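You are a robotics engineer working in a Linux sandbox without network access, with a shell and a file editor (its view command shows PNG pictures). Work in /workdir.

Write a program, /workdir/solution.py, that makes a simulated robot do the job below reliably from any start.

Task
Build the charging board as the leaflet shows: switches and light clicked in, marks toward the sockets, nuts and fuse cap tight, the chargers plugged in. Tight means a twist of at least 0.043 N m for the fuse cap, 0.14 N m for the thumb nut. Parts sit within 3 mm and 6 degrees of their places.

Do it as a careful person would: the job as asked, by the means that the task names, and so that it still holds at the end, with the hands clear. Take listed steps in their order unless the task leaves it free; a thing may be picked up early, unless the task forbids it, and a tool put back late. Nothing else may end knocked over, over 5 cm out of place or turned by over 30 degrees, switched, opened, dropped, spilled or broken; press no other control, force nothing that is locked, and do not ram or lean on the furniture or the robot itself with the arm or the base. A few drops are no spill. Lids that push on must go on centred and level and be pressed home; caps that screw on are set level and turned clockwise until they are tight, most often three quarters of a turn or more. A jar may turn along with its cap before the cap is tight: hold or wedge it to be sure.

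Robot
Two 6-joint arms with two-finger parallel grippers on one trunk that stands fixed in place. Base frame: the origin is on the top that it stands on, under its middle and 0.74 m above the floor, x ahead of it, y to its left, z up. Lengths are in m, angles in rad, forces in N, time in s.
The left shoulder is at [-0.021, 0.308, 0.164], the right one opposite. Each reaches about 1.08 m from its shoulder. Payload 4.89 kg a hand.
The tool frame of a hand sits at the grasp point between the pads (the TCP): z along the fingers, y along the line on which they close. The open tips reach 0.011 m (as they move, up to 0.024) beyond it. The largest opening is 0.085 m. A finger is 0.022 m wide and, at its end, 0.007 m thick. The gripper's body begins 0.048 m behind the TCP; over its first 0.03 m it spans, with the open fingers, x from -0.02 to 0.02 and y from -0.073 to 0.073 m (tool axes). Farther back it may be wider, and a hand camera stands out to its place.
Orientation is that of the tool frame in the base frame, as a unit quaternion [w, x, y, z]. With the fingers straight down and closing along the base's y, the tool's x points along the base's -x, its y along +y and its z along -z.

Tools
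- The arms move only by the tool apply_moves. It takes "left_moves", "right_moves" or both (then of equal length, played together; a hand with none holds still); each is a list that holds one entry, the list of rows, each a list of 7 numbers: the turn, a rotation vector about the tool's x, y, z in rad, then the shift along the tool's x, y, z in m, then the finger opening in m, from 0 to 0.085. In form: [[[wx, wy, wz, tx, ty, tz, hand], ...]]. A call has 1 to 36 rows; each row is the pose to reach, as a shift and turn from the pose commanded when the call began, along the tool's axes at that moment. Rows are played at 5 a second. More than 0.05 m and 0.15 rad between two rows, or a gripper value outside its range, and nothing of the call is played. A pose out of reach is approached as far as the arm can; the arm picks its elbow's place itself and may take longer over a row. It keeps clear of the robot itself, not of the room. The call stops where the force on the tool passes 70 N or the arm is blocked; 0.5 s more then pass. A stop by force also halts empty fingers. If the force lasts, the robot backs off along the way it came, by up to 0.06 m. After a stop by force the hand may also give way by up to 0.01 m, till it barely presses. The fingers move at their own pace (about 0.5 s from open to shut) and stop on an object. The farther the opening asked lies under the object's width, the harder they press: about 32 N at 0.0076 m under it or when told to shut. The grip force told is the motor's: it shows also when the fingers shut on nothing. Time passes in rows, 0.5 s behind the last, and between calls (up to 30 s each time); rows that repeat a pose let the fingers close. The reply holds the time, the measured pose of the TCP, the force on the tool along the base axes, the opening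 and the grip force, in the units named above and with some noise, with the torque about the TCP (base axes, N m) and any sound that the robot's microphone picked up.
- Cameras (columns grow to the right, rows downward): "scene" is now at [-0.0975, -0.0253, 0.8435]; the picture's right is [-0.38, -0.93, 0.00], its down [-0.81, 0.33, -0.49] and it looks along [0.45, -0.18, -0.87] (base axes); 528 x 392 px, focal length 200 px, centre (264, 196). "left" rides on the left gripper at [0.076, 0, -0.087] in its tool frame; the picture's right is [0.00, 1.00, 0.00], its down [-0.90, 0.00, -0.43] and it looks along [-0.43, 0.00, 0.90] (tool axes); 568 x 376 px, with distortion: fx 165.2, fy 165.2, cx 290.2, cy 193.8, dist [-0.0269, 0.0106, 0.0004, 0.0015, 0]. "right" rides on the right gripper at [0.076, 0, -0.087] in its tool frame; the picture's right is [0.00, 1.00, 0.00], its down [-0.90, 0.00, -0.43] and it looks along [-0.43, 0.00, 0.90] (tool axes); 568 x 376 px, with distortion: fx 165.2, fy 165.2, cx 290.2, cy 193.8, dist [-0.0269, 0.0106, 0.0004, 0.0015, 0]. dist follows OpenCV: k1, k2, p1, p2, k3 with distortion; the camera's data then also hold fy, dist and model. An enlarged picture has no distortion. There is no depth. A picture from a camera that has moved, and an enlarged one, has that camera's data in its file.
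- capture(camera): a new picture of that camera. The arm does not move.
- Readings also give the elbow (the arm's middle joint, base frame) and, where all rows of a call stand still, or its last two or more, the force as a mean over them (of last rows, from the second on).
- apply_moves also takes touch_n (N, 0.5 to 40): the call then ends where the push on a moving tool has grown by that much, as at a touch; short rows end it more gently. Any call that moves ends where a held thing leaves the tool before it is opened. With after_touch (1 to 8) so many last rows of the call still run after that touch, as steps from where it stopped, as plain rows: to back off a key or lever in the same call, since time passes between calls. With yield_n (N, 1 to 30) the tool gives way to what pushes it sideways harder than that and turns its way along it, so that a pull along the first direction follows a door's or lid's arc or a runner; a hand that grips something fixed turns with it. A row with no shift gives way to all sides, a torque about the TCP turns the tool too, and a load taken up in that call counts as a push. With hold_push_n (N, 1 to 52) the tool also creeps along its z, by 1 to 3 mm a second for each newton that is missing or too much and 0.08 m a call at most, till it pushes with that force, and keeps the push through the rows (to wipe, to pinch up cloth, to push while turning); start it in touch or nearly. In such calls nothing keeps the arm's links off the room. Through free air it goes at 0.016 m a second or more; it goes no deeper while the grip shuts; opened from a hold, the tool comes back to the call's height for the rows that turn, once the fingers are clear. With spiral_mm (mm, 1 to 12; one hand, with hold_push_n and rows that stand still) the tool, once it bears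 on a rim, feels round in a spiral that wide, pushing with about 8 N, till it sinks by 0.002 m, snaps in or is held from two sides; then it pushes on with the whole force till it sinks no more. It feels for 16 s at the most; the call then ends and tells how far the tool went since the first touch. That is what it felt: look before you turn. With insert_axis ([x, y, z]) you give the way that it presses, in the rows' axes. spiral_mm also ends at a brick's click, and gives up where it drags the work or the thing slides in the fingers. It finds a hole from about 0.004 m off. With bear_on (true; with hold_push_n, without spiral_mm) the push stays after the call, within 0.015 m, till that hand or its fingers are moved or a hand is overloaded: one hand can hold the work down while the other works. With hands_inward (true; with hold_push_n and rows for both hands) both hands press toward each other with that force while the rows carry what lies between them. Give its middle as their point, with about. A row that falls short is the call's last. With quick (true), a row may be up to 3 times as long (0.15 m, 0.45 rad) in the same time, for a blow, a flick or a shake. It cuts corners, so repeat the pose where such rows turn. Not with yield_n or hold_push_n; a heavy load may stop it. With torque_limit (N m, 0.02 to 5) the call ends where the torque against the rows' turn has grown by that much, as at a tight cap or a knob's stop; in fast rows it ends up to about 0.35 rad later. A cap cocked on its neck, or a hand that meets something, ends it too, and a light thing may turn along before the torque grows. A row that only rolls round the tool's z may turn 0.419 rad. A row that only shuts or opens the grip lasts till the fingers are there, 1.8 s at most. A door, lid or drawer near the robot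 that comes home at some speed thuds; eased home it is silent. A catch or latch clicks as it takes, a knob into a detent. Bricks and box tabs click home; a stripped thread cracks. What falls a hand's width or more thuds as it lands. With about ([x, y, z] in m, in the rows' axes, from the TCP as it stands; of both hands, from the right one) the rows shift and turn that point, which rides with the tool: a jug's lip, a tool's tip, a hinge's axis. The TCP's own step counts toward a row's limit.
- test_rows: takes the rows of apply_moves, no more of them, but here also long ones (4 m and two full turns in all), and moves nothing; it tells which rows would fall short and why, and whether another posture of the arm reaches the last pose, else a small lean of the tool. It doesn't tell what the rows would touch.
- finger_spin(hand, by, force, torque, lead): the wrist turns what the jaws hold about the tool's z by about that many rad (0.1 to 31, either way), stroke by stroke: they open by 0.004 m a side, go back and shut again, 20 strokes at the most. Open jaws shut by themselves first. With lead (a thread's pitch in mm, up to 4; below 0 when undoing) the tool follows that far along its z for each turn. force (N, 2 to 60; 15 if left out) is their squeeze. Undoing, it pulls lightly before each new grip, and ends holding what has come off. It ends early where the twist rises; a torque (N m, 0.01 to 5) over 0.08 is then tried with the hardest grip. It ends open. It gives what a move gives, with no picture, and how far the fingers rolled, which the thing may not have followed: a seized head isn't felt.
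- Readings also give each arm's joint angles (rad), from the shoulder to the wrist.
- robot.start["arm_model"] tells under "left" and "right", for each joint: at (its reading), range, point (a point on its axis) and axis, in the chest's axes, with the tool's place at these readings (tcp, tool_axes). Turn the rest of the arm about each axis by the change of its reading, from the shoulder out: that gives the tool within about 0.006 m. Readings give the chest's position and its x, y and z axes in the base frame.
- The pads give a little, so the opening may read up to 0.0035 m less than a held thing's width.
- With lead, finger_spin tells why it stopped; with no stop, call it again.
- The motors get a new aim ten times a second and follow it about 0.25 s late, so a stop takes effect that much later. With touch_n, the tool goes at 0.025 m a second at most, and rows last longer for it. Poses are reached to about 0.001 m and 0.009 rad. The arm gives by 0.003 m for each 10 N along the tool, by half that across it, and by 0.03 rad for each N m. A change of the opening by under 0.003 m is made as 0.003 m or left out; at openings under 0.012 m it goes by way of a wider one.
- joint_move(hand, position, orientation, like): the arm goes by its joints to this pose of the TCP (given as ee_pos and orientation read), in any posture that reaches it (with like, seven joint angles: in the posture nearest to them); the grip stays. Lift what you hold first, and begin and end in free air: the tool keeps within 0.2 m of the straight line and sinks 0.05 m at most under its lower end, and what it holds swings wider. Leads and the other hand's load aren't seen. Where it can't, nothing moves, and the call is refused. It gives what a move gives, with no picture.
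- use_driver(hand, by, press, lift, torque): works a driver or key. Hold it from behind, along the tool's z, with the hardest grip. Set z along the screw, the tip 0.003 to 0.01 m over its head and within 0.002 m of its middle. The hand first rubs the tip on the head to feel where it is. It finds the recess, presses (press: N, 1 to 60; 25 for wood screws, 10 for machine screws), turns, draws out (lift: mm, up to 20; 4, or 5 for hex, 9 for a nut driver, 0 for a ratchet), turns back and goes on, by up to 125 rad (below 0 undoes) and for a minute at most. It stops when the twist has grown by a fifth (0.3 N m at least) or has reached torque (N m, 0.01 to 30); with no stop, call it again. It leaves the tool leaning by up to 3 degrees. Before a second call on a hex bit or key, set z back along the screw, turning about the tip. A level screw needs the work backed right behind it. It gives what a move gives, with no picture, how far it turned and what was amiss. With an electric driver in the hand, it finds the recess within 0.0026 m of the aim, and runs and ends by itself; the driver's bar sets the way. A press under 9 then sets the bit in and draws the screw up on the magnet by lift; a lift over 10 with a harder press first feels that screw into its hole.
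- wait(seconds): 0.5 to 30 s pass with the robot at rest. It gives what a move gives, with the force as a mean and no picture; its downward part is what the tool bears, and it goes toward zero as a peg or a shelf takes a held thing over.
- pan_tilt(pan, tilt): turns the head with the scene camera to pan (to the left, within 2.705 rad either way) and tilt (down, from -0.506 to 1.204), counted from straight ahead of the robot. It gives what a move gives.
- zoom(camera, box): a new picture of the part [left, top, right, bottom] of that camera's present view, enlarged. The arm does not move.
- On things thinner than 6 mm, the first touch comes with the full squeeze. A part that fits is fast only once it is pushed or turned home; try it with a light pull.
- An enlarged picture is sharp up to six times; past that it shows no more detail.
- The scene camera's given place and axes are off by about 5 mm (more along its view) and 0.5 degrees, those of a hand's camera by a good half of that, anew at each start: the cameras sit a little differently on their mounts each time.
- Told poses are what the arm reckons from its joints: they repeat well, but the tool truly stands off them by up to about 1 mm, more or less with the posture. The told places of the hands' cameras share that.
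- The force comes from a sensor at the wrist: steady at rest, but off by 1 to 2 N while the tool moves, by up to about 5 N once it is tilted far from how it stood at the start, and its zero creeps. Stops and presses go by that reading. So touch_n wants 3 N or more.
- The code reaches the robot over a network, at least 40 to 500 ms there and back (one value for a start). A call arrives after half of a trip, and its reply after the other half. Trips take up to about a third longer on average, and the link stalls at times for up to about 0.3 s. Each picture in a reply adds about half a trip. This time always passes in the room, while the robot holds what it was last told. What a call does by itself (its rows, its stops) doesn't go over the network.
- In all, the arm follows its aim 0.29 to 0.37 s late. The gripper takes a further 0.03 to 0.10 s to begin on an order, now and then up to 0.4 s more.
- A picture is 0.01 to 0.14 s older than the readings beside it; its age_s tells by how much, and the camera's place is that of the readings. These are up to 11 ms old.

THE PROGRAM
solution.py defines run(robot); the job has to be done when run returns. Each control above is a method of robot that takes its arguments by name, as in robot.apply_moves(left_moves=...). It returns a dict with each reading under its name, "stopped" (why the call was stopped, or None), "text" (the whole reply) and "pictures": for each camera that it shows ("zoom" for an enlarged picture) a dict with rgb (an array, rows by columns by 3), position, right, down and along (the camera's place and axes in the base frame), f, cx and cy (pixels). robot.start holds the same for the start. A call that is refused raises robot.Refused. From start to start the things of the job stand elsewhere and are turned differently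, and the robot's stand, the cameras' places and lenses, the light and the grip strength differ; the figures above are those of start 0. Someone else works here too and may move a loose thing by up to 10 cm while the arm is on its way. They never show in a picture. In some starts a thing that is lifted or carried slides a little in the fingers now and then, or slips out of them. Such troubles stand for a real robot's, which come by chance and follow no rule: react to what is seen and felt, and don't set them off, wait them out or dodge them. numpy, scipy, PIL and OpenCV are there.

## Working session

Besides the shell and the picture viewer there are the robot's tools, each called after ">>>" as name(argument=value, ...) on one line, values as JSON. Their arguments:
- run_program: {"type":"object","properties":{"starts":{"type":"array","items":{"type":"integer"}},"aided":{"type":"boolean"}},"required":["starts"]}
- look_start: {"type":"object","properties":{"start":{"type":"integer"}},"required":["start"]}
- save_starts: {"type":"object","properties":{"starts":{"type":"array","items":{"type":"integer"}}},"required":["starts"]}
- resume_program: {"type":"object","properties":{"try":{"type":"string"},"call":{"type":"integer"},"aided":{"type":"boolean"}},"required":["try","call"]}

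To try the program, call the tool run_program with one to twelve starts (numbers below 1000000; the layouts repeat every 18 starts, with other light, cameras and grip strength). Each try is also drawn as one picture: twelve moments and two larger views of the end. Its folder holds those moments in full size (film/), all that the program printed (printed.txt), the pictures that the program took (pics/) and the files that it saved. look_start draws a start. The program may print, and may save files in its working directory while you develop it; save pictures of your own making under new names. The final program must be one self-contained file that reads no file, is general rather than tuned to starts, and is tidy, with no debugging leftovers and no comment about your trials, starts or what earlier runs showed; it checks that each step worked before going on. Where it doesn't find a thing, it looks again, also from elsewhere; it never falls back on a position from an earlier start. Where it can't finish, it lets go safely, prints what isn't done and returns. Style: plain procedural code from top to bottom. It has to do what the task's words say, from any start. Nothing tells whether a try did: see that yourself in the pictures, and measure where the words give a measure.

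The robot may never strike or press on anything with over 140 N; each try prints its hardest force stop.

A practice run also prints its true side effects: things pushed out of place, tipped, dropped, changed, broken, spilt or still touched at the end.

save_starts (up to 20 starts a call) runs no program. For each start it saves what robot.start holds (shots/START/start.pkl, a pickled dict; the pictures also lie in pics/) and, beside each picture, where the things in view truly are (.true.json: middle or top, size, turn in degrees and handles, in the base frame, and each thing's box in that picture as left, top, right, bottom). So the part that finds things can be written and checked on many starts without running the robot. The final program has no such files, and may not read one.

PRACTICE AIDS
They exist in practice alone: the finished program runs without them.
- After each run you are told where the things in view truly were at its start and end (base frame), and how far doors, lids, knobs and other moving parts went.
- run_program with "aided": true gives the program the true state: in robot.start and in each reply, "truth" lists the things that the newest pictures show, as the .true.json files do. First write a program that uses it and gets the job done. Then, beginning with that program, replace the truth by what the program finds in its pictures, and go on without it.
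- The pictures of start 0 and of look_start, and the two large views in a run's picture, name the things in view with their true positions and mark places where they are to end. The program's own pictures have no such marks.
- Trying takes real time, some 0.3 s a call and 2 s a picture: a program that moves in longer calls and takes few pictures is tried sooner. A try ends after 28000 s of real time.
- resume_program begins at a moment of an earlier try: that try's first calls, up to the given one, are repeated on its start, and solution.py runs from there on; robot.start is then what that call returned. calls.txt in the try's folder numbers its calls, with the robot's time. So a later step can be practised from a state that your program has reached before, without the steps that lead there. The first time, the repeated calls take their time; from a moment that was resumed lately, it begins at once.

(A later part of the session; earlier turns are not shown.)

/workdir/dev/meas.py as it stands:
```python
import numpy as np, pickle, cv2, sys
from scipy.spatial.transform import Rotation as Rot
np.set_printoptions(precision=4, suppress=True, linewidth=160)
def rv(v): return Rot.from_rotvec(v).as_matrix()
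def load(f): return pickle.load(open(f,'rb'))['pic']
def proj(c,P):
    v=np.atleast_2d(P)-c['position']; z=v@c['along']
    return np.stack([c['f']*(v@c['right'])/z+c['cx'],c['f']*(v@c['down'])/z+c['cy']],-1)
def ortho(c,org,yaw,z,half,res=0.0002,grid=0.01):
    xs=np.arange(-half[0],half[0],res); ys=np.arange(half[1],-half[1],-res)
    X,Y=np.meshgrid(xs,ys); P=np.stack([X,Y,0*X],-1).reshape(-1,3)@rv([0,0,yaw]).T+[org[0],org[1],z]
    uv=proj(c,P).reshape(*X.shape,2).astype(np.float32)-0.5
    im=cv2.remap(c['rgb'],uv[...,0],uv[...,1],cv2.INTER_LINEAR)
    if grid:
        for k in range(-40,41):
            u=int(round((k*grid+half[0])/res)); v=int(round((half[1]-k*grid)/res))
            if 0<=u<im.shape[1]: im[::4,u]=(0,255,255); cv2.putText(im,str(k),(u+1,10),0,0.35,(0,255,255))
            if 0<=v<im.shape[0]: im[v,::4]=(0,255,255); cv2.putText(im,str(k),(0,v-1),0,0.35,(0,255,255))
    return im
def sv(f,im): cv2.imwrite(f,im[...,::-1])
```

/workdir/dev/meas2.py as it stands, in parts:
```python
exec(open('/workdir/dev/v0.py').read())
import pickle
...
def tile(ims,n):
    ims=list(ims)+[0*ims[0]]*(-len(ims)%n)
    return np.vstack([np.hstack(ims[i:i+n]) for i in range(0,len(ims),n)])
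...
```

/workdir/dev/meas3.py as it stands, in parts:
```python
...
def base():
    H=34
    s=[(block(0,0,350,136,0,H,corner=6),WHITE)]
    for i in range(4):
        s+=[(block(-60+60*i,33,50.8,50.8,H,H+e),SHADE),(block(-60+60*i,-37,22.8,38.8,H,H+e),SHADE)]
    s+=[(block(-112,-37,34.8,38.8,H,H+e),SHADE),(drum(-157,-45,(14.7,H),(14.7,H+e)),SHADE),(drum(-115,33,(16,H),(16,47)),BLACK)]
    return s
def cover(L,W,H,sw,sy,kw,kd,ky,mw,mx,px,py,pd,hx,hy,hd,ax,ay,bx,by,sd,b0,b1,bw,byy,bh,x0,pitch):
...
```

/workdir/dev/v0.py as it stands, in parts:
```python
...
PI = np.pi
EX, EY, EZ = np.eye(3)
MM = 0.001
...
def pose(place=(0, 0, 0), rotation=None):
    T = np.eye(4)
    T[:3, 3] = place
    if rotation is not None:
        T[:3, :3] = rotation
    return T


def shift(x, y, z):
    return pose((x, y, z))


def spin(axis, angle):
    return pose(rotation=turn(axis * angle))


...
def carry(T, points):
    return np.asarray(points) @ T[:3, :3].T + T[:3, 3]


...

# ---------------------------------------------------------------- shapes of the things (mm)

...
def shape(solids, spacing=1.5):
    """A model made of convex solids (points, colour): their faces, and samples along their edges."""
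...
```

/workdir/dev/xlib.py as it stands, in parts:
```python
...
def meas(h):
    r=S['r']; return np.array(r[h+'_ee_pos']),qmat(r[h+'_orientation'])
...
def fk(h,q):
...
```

View /workdir/tmp/b.png

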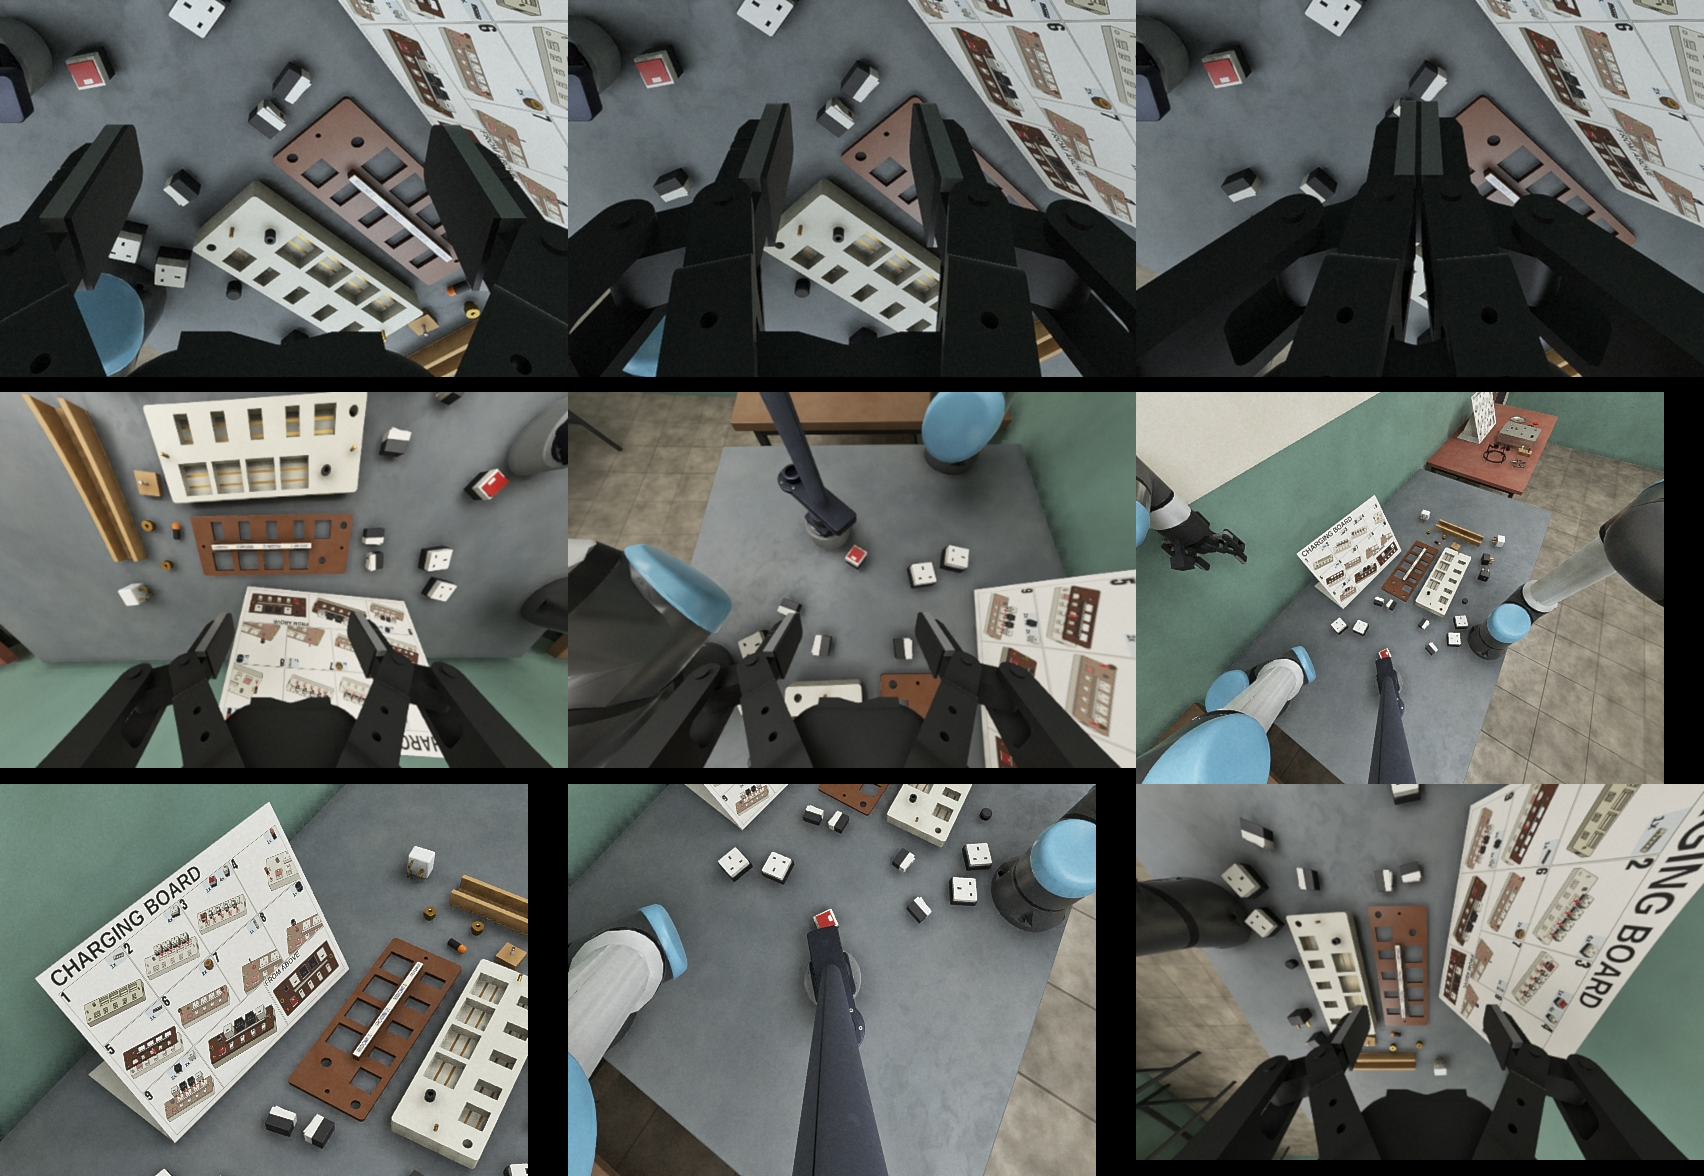

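```bash
cd /workdir; cat > tmp/t.py <<'E'
exec(open('dev/meas.py').read())
D='runs/008_start3/'
def pr(c,P):
    v=np.atleast_2d(P)-c['position']; R=np.stack([c['right'],c['down'],c['along']])
    return cv2.projectPoints(v@R.T,np.zeros(3),np.zeros(3),np.array([[c['f'],0,c['cx']],[0,c['f'],c['cy']],[0,0,1]]),np.array(c.get('dist',np.zeros(5))))[0][:,0]
def side(c,x0,x1,z0,z1,res,g):
    xs=np.arange(x0,x1,res); zs=np.arange(z1,z0,-res); X,Z=np.meshgrid(xs,zs)
    uv=pr(c,np.stack([X,0*X,Z],-1).reshape(-1,3)).reshape(*X.shape,2).astype(np.float32)-.5
    im=cv2.remap(c['rgb'],uv[...,0],uv[...,1],cv2.INTER_LINEAR); im=(255*(im/255.)**0.6).astype(np.uint8)
    for k in range(-30,31):
        u=int(round((k*g-x0)/res)); v=int(round((z1-k*g)/res))
        if 0<=u<im.shape[1]: im[::5,u]=(255,0,0); cv2.putText(im,'%d'%(k*g*100),(u+1,10),0,0.3,(255,0,0))
        if 0<=v<im.shape[0]: im[v,::5]=(255,0,0); cv2.putText(im,'%d'%(k*g*100),(0,v-1),0,0.3,(255,0,0))
    return im
a=side(load(D+'m0.pkl'),-0.3,0.2,-0.05,0.85,0.0018,0.05); b=side(load(D+'m0z.pkl'),-0.16,0.14,-0.04,0.26,0.0006,0.02)
sv('tmp/a.png',np.hstack([a[:500],b[:500]]))
E
python3 tmp/t.py
```

```text
(no output)
```

View /workdir/tmp/a.png

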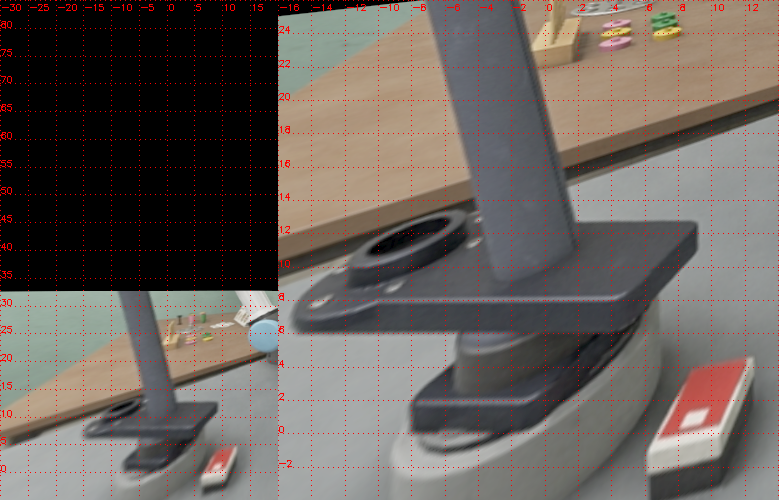

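```bash
cd /workdir
mkdir -p src; python3 - <<'E'
s=open('/workdir/dev/v0.py').read()
head=s[:s.index('# ---------------------------------------------------------------- shapes')]
doc='''"""Build the charging board of the leaflet: sockets, switches, light, cover, nuts, fuse, cap and chargers.

Things are found by matching small solid models to the pictures. A part that lies wrongly, or where
no upright grip reaches it, is first set down upright on a free spot (a charger in the wooden rack).
It is then taken from above, lined up with its place in the hand's own picture, and pushed or
screwed home. Poses are 4 x 4 matrices in the base frame.
"""
'''
open('/workdir/src/10_poses.py','w').write(doc+head.rstrip()+'\n')
E
cat > src/20_models.py <<'E'


# ---------------------------------------------------------------- shapes of the things (mm)

GREY, WHITE, BLACK, SHADE = (85, 90, 93), (195, 197, 190), (30, 31, 33), (110, 111, 102)
BRASS, RED, ORANGE, BROWN, WOOD = (140, 102, 32), (150, 28, 28), (195, 88, 26), (98, 58, 42), (150, 112, 70)
SLOT, WINDOW = (20, 20, 20), (52, 53, 54)
FILM = 0.02
COLUMNS = (-60, 0, 60, 120)
STUDS = ((-159, 4), (159, -4))
HOLDER = (-115, 33)


def block(x, y, width, depth, z0, z1, corner=0.0, edge=0.0):
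    """Corner points of a box, with its upright edges (corner) or all its edges (edge) rounded."""
    radius = max(corner, edge)
    arc = np.linspace(0, PI / 2, 5 if radius > 1.5 else 3 if radius else 1)
    points = []
    for lean in arc if edge else [0.0]:
        r = radius - edge * (1 - np.cos(lean))
        inset = edge * (1 - np.sin(lean))
        for sx, sy, z in ((sx, sy, z) for sx in (-1, 1) for sy in (-1, 1) for z in (z0 + inset, z1 - inset)):
            points += [(x + sx * (width / 2 - radius + r * np.cos(a)), y + sy * (depth / 2 - radius + r * np.sin(a)), z)
                       for a in arc]
    return np.array(points) * MM


def drum(x, y, *rings):
    """Points of an upright body of revolution; each ring is (diameter, height)."""
    angles = np.arange(24) * PI / 12
    return np.array([(x + d / 2 * np.cos(a), y + d / 2 * np.sin(a), z) for d, z in rings for a in angles]) * MM


def patch(x, y, width, depth, z):
    return block(x, y, width, depth, z, z + FILM)


def spot(x, y, diameter, z):
    return drum(x, y, (diameter, z), (diameter, z + FILM))


def slanted(points):
    """Tips what lies above a switch's frame to the slope of its rocker."""
    return points - np.outer((points[:, 2] > 31 * MM) * points[:, 1] * 0.097, EZ)


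def shape(solids, spacing=1.5):
    """A model made of convex solids (points, colour): their faces, and samples along their edges."""
    model = {"planes": [], "colours": [], "points": [], "bounds": [], "boxes": []}
    samples = []
    for points, colour in solids:
        hull = ConvexHull(points)
        normals = hull.equations[:, :3]
        middle, half = (points.max(0) + points.min(0)) / 2, np.ptp(points, axis=0) / 2
        model["planes"].append(hull.equations[np.unique(hull.equations.round(5), axis=0, return_index=True)[1]])
        model["colours"].append(colour)
        model["points"].append(points[hull.vertices])
        model["bounds"].append((middle, np.linalg.norm(points - middle, axis=1).max()))
        if half.min() > 0.8 * MM:
            circular = np.linalg.norm((points - middle)[:, :2], axis=1).max() < 1.01 * half[:2].min()
            model["boxes"].append((pose(middle), half, half[0] if circular else 0.0))
        for i, neighbours in enumerate(hull.neighbors):
            for k, j in enumerate(neighbours):
                bend = normals[i] @ normals[j]
                if j < i or bend > 0.9999:
                    continue
                a, b = points[np.delete(hull.simplices[i], k)]
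                length = np.linalg.norm(b - a)
                count = int(length / (spacing * MM) + 0.7)
                samples += [(*(a + (b - a) * (n + 0.5) / count), *((b - a) / length), *normals[i], *normals[j], bend < 0.75)
                            for n in range(count)]
    model["edges"] = np.array(samples)
    model["hull"] = np.vstack(model["points"])[ConvexHull(np.vstack(model["points"])).vertices]
    model["middle"] = (model["hull"].max(0) + model["hull"].min(0)) / 2
    model["radius"] = np.linalg.norm(model["hull"] - model["middle"], axis=1).max()
    return model


def openings(socket, extra, z, colour):
    """The pockets of the base, or the windows of the cover."""
    holes = [patch(x, 33, socket, socket, z) for x in COLUMNS]
    holes += [patch(x, -37, 22 + extra, 38 + extra, z) for x in COLUMNS]
    holes += [patch(-112, -37, 34 + extra, 38 + extra, z), spot(-157, -45, 13.9 + extra, z)]
    return [(hole, colour) for hole in holes]


def switch_shape(width, rocker, mark):
    return shape([(block(0, 0, width, 38, 0, 18, edge=0.8), BLACK), (block(0, 0, width, 38, 18, 30, edge=0.8), WHITE),
                  (slanted(block(0, 0, width - 4.3, 29.8, 29, 32.6)), rocker),
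                  (slanted(block(0, 9.7, 10.1, 5.6, 32.6, 32.7)), mark)], 1.0)


def charger_shape(colour):
    pins = [block(0, 11.1, 3.8, 7.8, -22.2, 0), block(11.1, -11.1, 6, 3.8, -17.4, 0), block(-11.1, -11.1, 6, 3.8, -17.4, 0)]
    return shape([(block(0, 0, 42, 44, 0, 34, edge=4), colour), (patch(0, -7.5, 12, 5, 34), BLACK)]
                 + [(pin, BRASS) for pin in pins], 1.0)


def leaflet_shape():
    lean = spin(EX, np.arctan2(262, 147))
    model = shape([(carry(lean, block(0, 150, 424, 300, -1, 0)), WHITE)], 5.0)
    model["boxes"] = [(lean @ shift(0, 0.15, -0.01), np.array([0.217, 0.157, 0.015]), 0.0),
                      (shift(0, 0.17, 0.13), np.array([0.217, 0.035, 0.13]), 0.0)]
    return model


MODELS = {
    "base": shape([(block(0, 0, 350, 136, 0, 34, corner=6), WHITE), (drum(*HOLDER, (15.9, 34), (15.9, 47)), BLACK)]
                  + [(drum(x, y, (5.9, 34), (5.9, 51), (4, 52)), BRASS) for x, y in STUDS]
                  + openings(50.8, 0.8, 34, SHADE), 2.0),
    "cover": shape([(block(0, 0, 350, 136, 0, 6, corner=6), BROWN), (block(23.4, -4.7, 219, 11, 6, 21), BROWN),
                    (patch(23.4, -4.7, 218.7, 10.3, 21), WHITE), (spot(*HOLDER, 17.7, 6), WINDOW)]
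                   + [(spot(x, y, 7.6, 6), SLOT) for x, y in STUDS] + openings(45.7, 1.8, 6, WINDOW), 2.0),
    "leaflet": leaflet_shape(),
    "rack": shape([(block(0, y, 248, 10, 0, 28.5, edge=0.8), WOOD) for y in (-23, 23)]
                  + [(block(0, 0, 248, 36, 0, 4), (92, 66, 40))], 2.0),
    "stand": shape([(block(0, 0, 40, 40, 0, 12.5, corner=1.2), WOOD)], 1.0),
    "socket": shape([(block(0, 0, 50, 50, 0, 18, corner=3), BLACK), (block(0, 0, 44.1, 44.1, 18, 30, corner=2.5), WHITE),
                     (patch(0, 11.1, 4.7, 8.7, 30), SLOT), (patch(11.1, -11.1, 7, 4.7, 30), SLOT),
                     (patch(-11.1, -11.1, 7, 4.7, 30), SLOT)], 1.0),
    "main switch": switch_shape(34, RED, WHITE),
    "small switch": switch_shape(22, WHITE, RED),
    "pilot light": shape([(drum(0, 0, (11.7, 0), (13.6, 1), (13.6, 23.8)), BLACK),
                          (drum(0, 0, (13.8, 23.8), (13.8, 31.8), (7.7, 34.9)), ORANGE)], 1.0),
    "thumb nut": shape([(drum(0, 0, (17, 0), (17, 5.8)), (70, 52, 18)), (drum(0, 0, (21.6, 5.8), (21.6, 16.3), (20.6, 17)), BRASS),
                        (spot(0, 0, 8, 17), (45, 32, 10))], 1.0),
    "fuse": shape([(drum(0, 0, (5.5, 0), (5.5, 25)), (150, 145, 135))], 0.7),
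    "fuse cap": shape([(drum(0, 0, (23.6, 0), (23.6, 17), (20, 19)), BLACK)], 1.0),
    "white charger": charger_shape(WHITE),
    "black charger": charger_shape(BLACK),
}
COUNTS = {"base": 1, "cover": 1, "leaflet": 1, "rack": 1, "stand": 1, "socket": 4, "main switch": 1, "small switch": 4,
          "pilot light": 1, "thumb nut": 2, "fuse": 1, "fuse cap": 1, "white charger": 2, "black charger": 2}
LARGE = ("base", "cover", "leaflet", "rack")
ROUND = ("pilot light", "thumb nut", "fuse", "fuse cap")
CHARGERS = ("white charger", "black charger")

state = {"robot": None, "reply": None, "things": [], "held": {}, "opening": {}, "mount": {}, "room": [], "table": None}
E
cat > src/40_arm.py <<'E'


# ---------------------------------------------------------------- the arms and what they must keep clear of
# A posture is (heading, reach, height, pitch, bend, roll): the first joint, the TCP's place in the arm's plane,
# the wrist's pitch in that plane, and the last two joints. The left arm is the mirror image of the right one.

HANDS = ("left", "right")
MIRROR = {"left": np.array([1.0, -1, 1]), "right": np.ones(3)}
FOOT = np.array([0.06, -0.42, 0.0])
SHOULDER = FOOT + 0.164 * EZ
UPPER, FORE, OFFSET, WRIST, TOOL = 0.425, 0.392, 0.134, 0.1, 0.2421
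WIDEST = 0.085
PACE = np.array([2.4, 4.5, 4.5, 1.4, 1.4, 1.4])
MAST = [(shift(0, 0, 0.02), np.array([0.051, 0.051, 0.02]), 0.051),
        (shift(0, 0, 0.06), np.array([0.045, 0.035, 0.03]), 0.02),
        (shift(-0.028, 0, 0.097), np.array([0.096, 0.026, 0.011]), 0.0),
        (shift(-0.087, 0, 0.45) @ spin(EY, -0.204), np.array([0.02, 0.02, 0.36]), 0.02),
        (shift(-0.14, 0, 0.85), np.array([0.1, 0.1, 0.08]), 0.1)]


def other(hand):
    return HANDS[hand == "left"]


def tip_reach(opening):
    """How far the finger tips stand beyond the TCP."""
    return np.sqrt(0.0575 ** 2 - (opening / 2 - 0.0055) ** 2) - 0.033


def postures(hand, tools):
    """The postures that give these tool poses."""
    tools = np.reshape(tools, (-1, 4, 4))
    place, x, z = (tools[:, :3, k] * MIRROR[hand] for k in (3, 0, 2))
    wrist = place - TOOL * z - FOOT
    spread = np.maximum(np.hypot(wrist[:, 0], wrist[:, 1]), OFFSET)
    heading = (np.arctan2(wrist[:, 1], wrist[:, 0]) - np.arcsin(OFFSET / spread) + PI) % (2 * PI) - PI
    out = np.stack([np.cos(heading), np.sin(heading), 0 * heading], axis=1)
    pitch = np.arctan2(-np.sum(z * out, axis=1), -z[:, 2])
    bend = np.arccos(np.clip(np.sum(z * np.cross(EZ, out), axis=1), -1, 1))
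    zero = np.outer(np.sin(pitch), EZ) - np.cos(pitch)[:, None] * out
    roll = np.arctan2(np.sum(x * np.cross(z, zero), axis=1), np.sum(x * zero, axis=1))
    return np.stack([heading, np.sum((place - FOOT) * out, axis=1), place[:, 2], pitch, bend, roll], axis=1)


def arm(hand, postures_):
    """For each posture: the tool's pose, the links as capsules (start, end, radius), and whether the joints allow it."""
    heading, reach, height, pitch, bend, roll = np.reshape(postures_, (-1, 6)).T[:, :, None]
    out = np.cos(heading) * EX + np.sin(heading) * EY
    side = np.cross(EZ, out)
    ahead = np.cos(pitch) * out - np.sin(pitch) * EZ
    z = np.cos(bend) * side - np.sin(bend) * (np.sin(pitch) * out + np.cos(pitch) * EZ)
    x = -np.cos(roll) * ahead - np.sin(roll) * np.cross(z, ahead)
    place = FOOT + reach * out + (OFFSET + TOOL * np.cos(bend)) * side + height * EZ
    wrist = place - TOOL * z
    knee = wrist - WRIST * ahead - OFFSET * side
    far, high = np.sum((knee - SHOULDER) * out, axis=1, keepdims=True), (knee - SHOULDER)[:, 2:]
    fold = np.arccos(np.clip((far ** 2 + high ** 2 - UPPER ** 2 - FORE ** 2) / (2 * UPPER * FORE), -1, 1))
    lift = np.arctan2(far, high) - np.arctan2(FORE * np.sin(fold), UPPER + FORE * np.cos(fold))
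    elbow = SHOULDER + UPPER * (np.sin(lift) * out + np.cos(lift) * EZ)
    joints = np.hstack([heading, lift, fold, lift + fold - pitch, bend, roll, far + WRIST * np.cos(pitch)])
    allowed = np.all((joints > (-2.92, -1.6, 0.25, -1.1, 0.35, -3.02, 0.07)) & (joints < (2.92, 1.9, 2.82, 4.7, 2.8, 3.02, 2)), axis=1)
    links = [(FOOT + 0 * out, SHOULDER + 0.02 * EZ + 0 * out, 0.064),
             (SHOULDER + 0.04 * side, SHOULDER + 0.158 * side, 0.062),
             (SHOULDER + 0.138 * side, elbow + 0.138 * side, 0.052),
             (elbow + 0.02 * side, elbow + 0.15 * side, 0.062),
             (elbow + 0.007 * side, knee + 0.007 * side, 0.042),
             (knee - 0.013 * side, knee + 0.127 * side, 0.042),
             (wrist - 0.11 * ahead, wrist + 0.01 * ahead, 0.042),
             (wrist - 0.02 * z, wrist + 0.1 * z, 0.042)]
    mirror = MIRROR[hand]
    x, z = x * mirror, z * mirror
    tools = np.tile(np.eye(4), (len(x), 1, 1))
    tools[:, :3] = np.stack([x, np.cross(z, x), z, place * mirror], axis=2)
    return tools, [(a * mirror, b * mirror, radius) for a, b, radius in links], allowed


def hand_balls(opening):
    """The gripper as balls (x, y, z, radius) in the tool frame."""
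    tip, y = tip_reach(opening), opening / 2
    lever = np.array([0.057 + 0.1 * opening, -0.062 - 0.29 * opening])
    knuckle = np.array([y + 0.025, tip - 0.048])
    finger = [(x, y + 0.0035, tip - z, 0.0035) for x in (-0.0075, -0.0025, 0.0025, 0.0075) for z in (0.0035, 0.009, 0.016, 0.024, 0.032)]
    finger += [(x, y + d, tip, 0.0) for x in (-0.011, 0.011) for d in (0, 0.007)]
    finger += [(x, y + 0.009, tip - z, 0.004) for x in (-0.004, 0.004) for z in (0.01, 0.018, 0.027)]
    finger += [(x, y + 0.01, tip - 0.044, 0.009) for x in (-0.009, 0.009)]
    finger += [(x, 0.5 * y + 0.011, 0.5 * tip - 0.061, 0.009) for x in (-0.012, 0.012)]
    finger += [(x, *(knuckle + (lever - knuckle) * k), 0.0085) for x in (-0.007, 0.007) for k in (0, 0.33, 0.67, 1)]
    finger += [(0, 0.012, -0.067, 0.02), (0, 0.024, -0.085, 0.021)]
    body = [(0, 0, -0.122, 0.041), (0.026, 0, -0.108, 0.013), (0.082, 0, -0.098, 0.021), (0.055, 0, -0.112, 0.012),
            (-0.041, 0, -0.095, 0.022), (-0.041, 0, -0.112, 0.022)]
    return np.vstack([finger, np.array(finger) * (1, -1, 1, 1), body])


def load_balls(kind, grip):
    """A held thing as balls in the tool frame; grip is its pose in that frame."""
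    balls = []
    for frame, half, _ in MODELS[kind]["boxes"]:
        radius = min(half.min(), 0.004)
        step = 0.02 if kind in LARGE else 0.014
        axes = [np.linspace(radius - h, h - radius, int(2 * (h - radius) / step) + 2) for h in half]
        points = np.unique(np.stack(np.meshgrid(*axes), axis=-1).reshape(-1, 3), axis=0)
        balls += [(*point, radius) for point in carry(grip @ frame, points)]
    return np.array(balls)


def obstacles(without=()):
    """Boxes (frame, half size, corner radius) round the things on the table, but for those named."""
    return [(thing["T"] @ frame, half, corner) for thing in state["things"]
            if not any(thing is skipped for skipped in without) for frame, half, corner in MODELS[thing["kind"]]["boxes"]]


def box_gaps(balls, boxes, within=0.04):
    """For each set of balls (set, ball, 4), its least gap to the boxes, up to within."""
    gaps = np.full(len(balls), within)
    if not len(boxes) or not len(balls):
        return gaps
    frames, halves = np.array([box[0] for box in boxes]), np.array([box[1] for box in boxes])
    extents = np.einsum("nij,nj->ni", np.abs(frames[:, :3, :3]), halves) + within
    lows, highs = frames[:, :3, 3] - extents, frames[:, :3, 3] + extents
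    low, high = balls[..., :3] - balls[..., 3:], balls[..., :3] + balls[..., 3:]
    near = np.all((low.min(1)[:, None] < highs) & (high.max(1)[:, None] > lows), axis=2)
    for k in np.flatnonzero(near.any(0)):
        sets = np.flatnonzero(near[:, k])
        i, j = np.nonzero(low[sets, :, 2] < highs[k, 2])
        chosen, corner = balls[sets[i], j], boxes[k][2]
        q = np.abs((chosen[:, :3] - frames[k, :3, 3]) @ frames[k, :3, :3]) - halves[k] + (corner, corner, 0)
        flat = np.hypot(np.maximum(q[:, 0], 0), np.maximum(q[:, 1], 0)) + np.minimum(q[:, :2].max(1), 0) - corner
        gap = np.hypot(np.maximum(flat, 0), np.maximum(q[:, 2], 0)) + np.minimum(np.maximum(flat, q[:, 2]), 0)
        np.minimum.at(gaps, sets[i], gap - chosen[:, 3])
    return gaps


def capsule_gaps(balls, capsules):
    """For each set of balls, its least gap to the capsules (one for all sets, or one for each)."""
    gaps = np.full(max([len(balls)] + [len(a) for a, _, _ in capsules]), np.inf)
    for a, b, radius in capsules:
        axis, offset = (b - a)[:, None], balls[..., :3] - a[:, None]
        along = np.clip(np.sum(offset * axis, axis=2) / np.sum(axis * axis, axis=2), 0, 1)
        gaps = np.minimum(gaps, (np.linalg.norm(offset - along[..., None] * axis, axis=2) - balls[..., 3]).min(1) - radius)
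    return gaps


def placed(tools, balls):
    """Balls of the tool frame, for each tool pose."""
    points = np.einsum("nij,kj->nki", tools[:, :3, :3], balls[:, :3]) + tools[:, None, :3, 3]
    return np.concatenate([points, np.broadcast_to(balls[None, :, 3:], (*points.shape[:2], 1))], axis=2)


def link_balls(links):
    balls = []
    for a, b, radius in links:
        for k in np.linspace(0, 1, int(np.linalg.norm(b[0] - a[0]) / (0.7 * radius)) + 2):
            balls.append(np.hstack([a + (b - a) * k, np.full((len(a), 1), radius)]))
    return np.stack(balls, axis=1)


def whole_arm(hand, postures_):
    """An arm with its empty hand, as capsules."""
    tools, links, _ = arm(hand, postures_)
    ends = [((0, 0, -0.1), (0, 0, -0.03), 0.045), ((0, -0.05, -0.06), (0, 0.05, -0.06), 0.045),
            ((0, -0.04, -0.005), (0, 0.04, -0.005), 0.03), ((-0.04, 0, -0.1), (0.08, 0, -0.1), 0.028)]
    return links + [(tools[:, :3] @ (*a, 1), tools[:, :3] @ (*b, 1), radius) for a, b, radius in ends]


def slack(hand, postures_, gripper, boxes, beside, margin, load=None, rest_margin=0.0):
    """By how much each posture keeps more than the needed room; below zero it is not to be taken.

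    The gripper's balls keep margin from the table and the boxes, and those of a load keep rest_margin.
    Everything keeps a fixed room from the wall, the mast, its own arm and the capsules beside.
    """
    postures_ = np.reshape(postures_, (-1, 6))
    result = np.full(len(postures_), -1.0)
    allowed = np.flatnonzero(arm(hand, postures_)[2])
    for first in range(0, len(allowed), 300):
        chosen = allowed[first:first + 300]
        tools, links, _ = arm(hand, postures_[chosen])
        fingers, upper, lower = placed(tools, gripper), link_balls(links[1:4]), link_balls(links[4:])
        limbs = np.concatenate([upper, lower], axis=1)
        gaps = [box_gaps(fingers, boxes) - margin, (fingers[..., 2] - fingers[..., 3]).min(1) - margin,
                box_gaps(limbs, boxes) - max(margin, 0.012), (limbs[..., 2] - limbs[..., 3]).min(1) - 0.012]
        if load is not None:
            carried = placed(tools, load)
            gaps += [box_gaps(carried, boxes) - rest_margin, (carried[..., 2] - carried[..., 3]).min(1) - rest_margin]
            fingers = np.concatenate([fingers, carried], axis=1)
        everything = np.concatenate([fingers, limbs], axis=1)
        outer = np.concatenate([fingers, link_balls(links[6:])], axis=1)
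        gaps += [box_gaps(everything, state["room"]) - 0.02, box_gaps(everything, MAST) - 0.005,
                 capsule_gaps(everything, beside) - 0.012, capsule_gaps(lower, links[:2]) - 0.012,
                 capsule_gaps(outer, links[:3]) - 0.012, capsule_gaps(fingers, links[4:6]) - 0.004]
        result[chosen] = np.min(gaps, axis=0)
    return result
E
cat > tmp/t.py <<'E'
import glob,pickle,time
for f in ('10_poses','20_models','40_arm'): exec(open(f'src/{f}.py').read())
np.set_printoptions(precision=4, suppress=True, linewidth=170)
def q2T(p,q): return pose(p,Rotation.from_quat([*q[1:],q[0]]).as_matrix())
s=pickle.load(open('shots/3/start.pkl','rb'))
for h in HANDS:
    T=q2T(s[h+'_ee_pos'],s[h+'_orientation'])@spin(EX,0.3)@spin(EY,0.4); c=postures(h,T); print(c, abs(arm(h,c)[0][0]-T).max())
    T=q2T(s[h+'_ee_pos'],s[h+'_orientation']); c=postures(h,T); print(c,s[h+'_joint angles'],arm(h,c)[1][4][0],s[h+'_elbow'])
D=pose(rotation=np.diag([1.,-1,-1]))
import numpy as np
exec(open('dev/xlib.py').read().split('def init')[0]); exec('MIR'+open('dev/xlib.py').read().split('\nMIR')[1].split('def qnow')[0])
p,R=fk('right',[-2.7,0.1,1.5,1.6,np.pi/2,-1.5]); bes=whole_arm('right',postures('right',pose(p,R)))
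for sg in(-1,1):
    Ts=[shift(0.25-0.005*k,sg*0.01*k,0.1)@D for k in range(20,32)]
    print(slack('left',postures('left',Ts),hand_balls(0.05),[],bes,0.002))
t=time.time(); slack('left',postures('left',Ts*100),hand_balls(0.05),[],bes,0.002); print(time.time()-t,len(hand_balls(.05)))
print(tip_reach(0),tip_reach(.085),len(load_balls('cover',np.eye(4))),len(load_balls('socket',np.eye(4))))
E
python3 tmp/t.py
```

```text
[[0.3862 0.6337 0.3316 0.283  1.1595 0.2649]] 2.220446049250313e-16
[[ 0.5352  0.6609  0.3316 -0.0027  1.5701  0.5352]] [0.536, 0.408, 0.0, 1.114, 1.524, 1.571, 0.536] [[0.2016 0.3279 0.5541]] [0.2021, 0.3279, 0.554]
[[-1.6825  0.3441  0.2716 -0.3427  1.9355 -1.685 ]] 2.220446049250313e-16
[[-1.9409  0.3205  0.2716 -0.      1.5708 -1.9409]] [-1.941, -0.41, 0.0, 2.084, 1.674, 1.571, -1.939] [[ 0.1278 -0.2646  0.5538]] [0.1281, -0.2649, 0.554]
[ 0.02    0.02    0.02    0.02    0.02    0.02    0.02    0.0157  0.0046 -0.0066 -0.0178 -0.0289]
[ 0.02    0.02    0.02    0.02    0.0105 -0.0055 -0.0222 -0.0397 -1.     -1.     -1.     -1.    ]
0.1325693130493164 94
0.02423635208501674 0.011014202253363622 200 82
```

```bash
cd /workdir; ls -la . src dev
```

```text
.:
total 48
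drwxr-xr-x  9 agent agent 4096 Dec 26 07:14 .
drwxr-xr-x 22 root  root  4096 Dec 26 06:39 ..
drwxr-xr-x  2 agent agent 4096 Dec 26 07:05 dev
drwxr-xr-x  2 agent agent 4096 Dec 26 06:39 pics
drwxr-xr-x  9 agent agent 4096 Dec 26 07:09 runs
drwxr-xr-x 20 agent agent 4096 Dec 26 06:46 shots
-rw-r--r--  1 agent agent 6694 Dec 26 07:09 solution.py
drwxr-xr-x  2 agent agent 4096 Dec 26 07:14 src
drwxr-xr-x  3 agent agent 4096 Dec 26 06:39 start0
drwxr-xr-x  2 agent agent 4096 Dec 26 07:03 tmp

dev:
total 48
drwxr-xr-x 2 agent agent 4096 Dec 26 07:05 .
drwxr-xr-x 9 agent agent 4096 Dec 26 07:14 ..
-rw-r--r-- 1 agent agent 1347 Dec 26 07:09 e1.py
-rw-r--r-- 1 agent agent 1159 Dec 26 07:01 meas.py
-rw-r--r-- 1 agent agent 5203 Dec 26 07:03 meas2.py
-rw-r--r-- 1 agent agent 3068 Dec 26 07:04 meas3.py
-rw-r--r-- 1 agent agent 8586 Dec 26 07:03 v0.py
-rw-r--r-- 1 agent agent 5347 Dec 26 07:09 xlib.py

src:
total 32
drwxr-xr-x 2 agent agent  4096 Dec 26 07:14 .
drwxr-xr-x 9 agent agent  4096 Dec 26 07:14 ..
-rw-r--r-- 1 agent agent  1731 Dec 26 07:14 10_poses.py
-rw-r--r-- 1 agent agent  7306 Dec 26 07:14 20_models.py
-rw-r--r-- 1 agent agent 10856 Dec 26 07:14 40_arm.py
```

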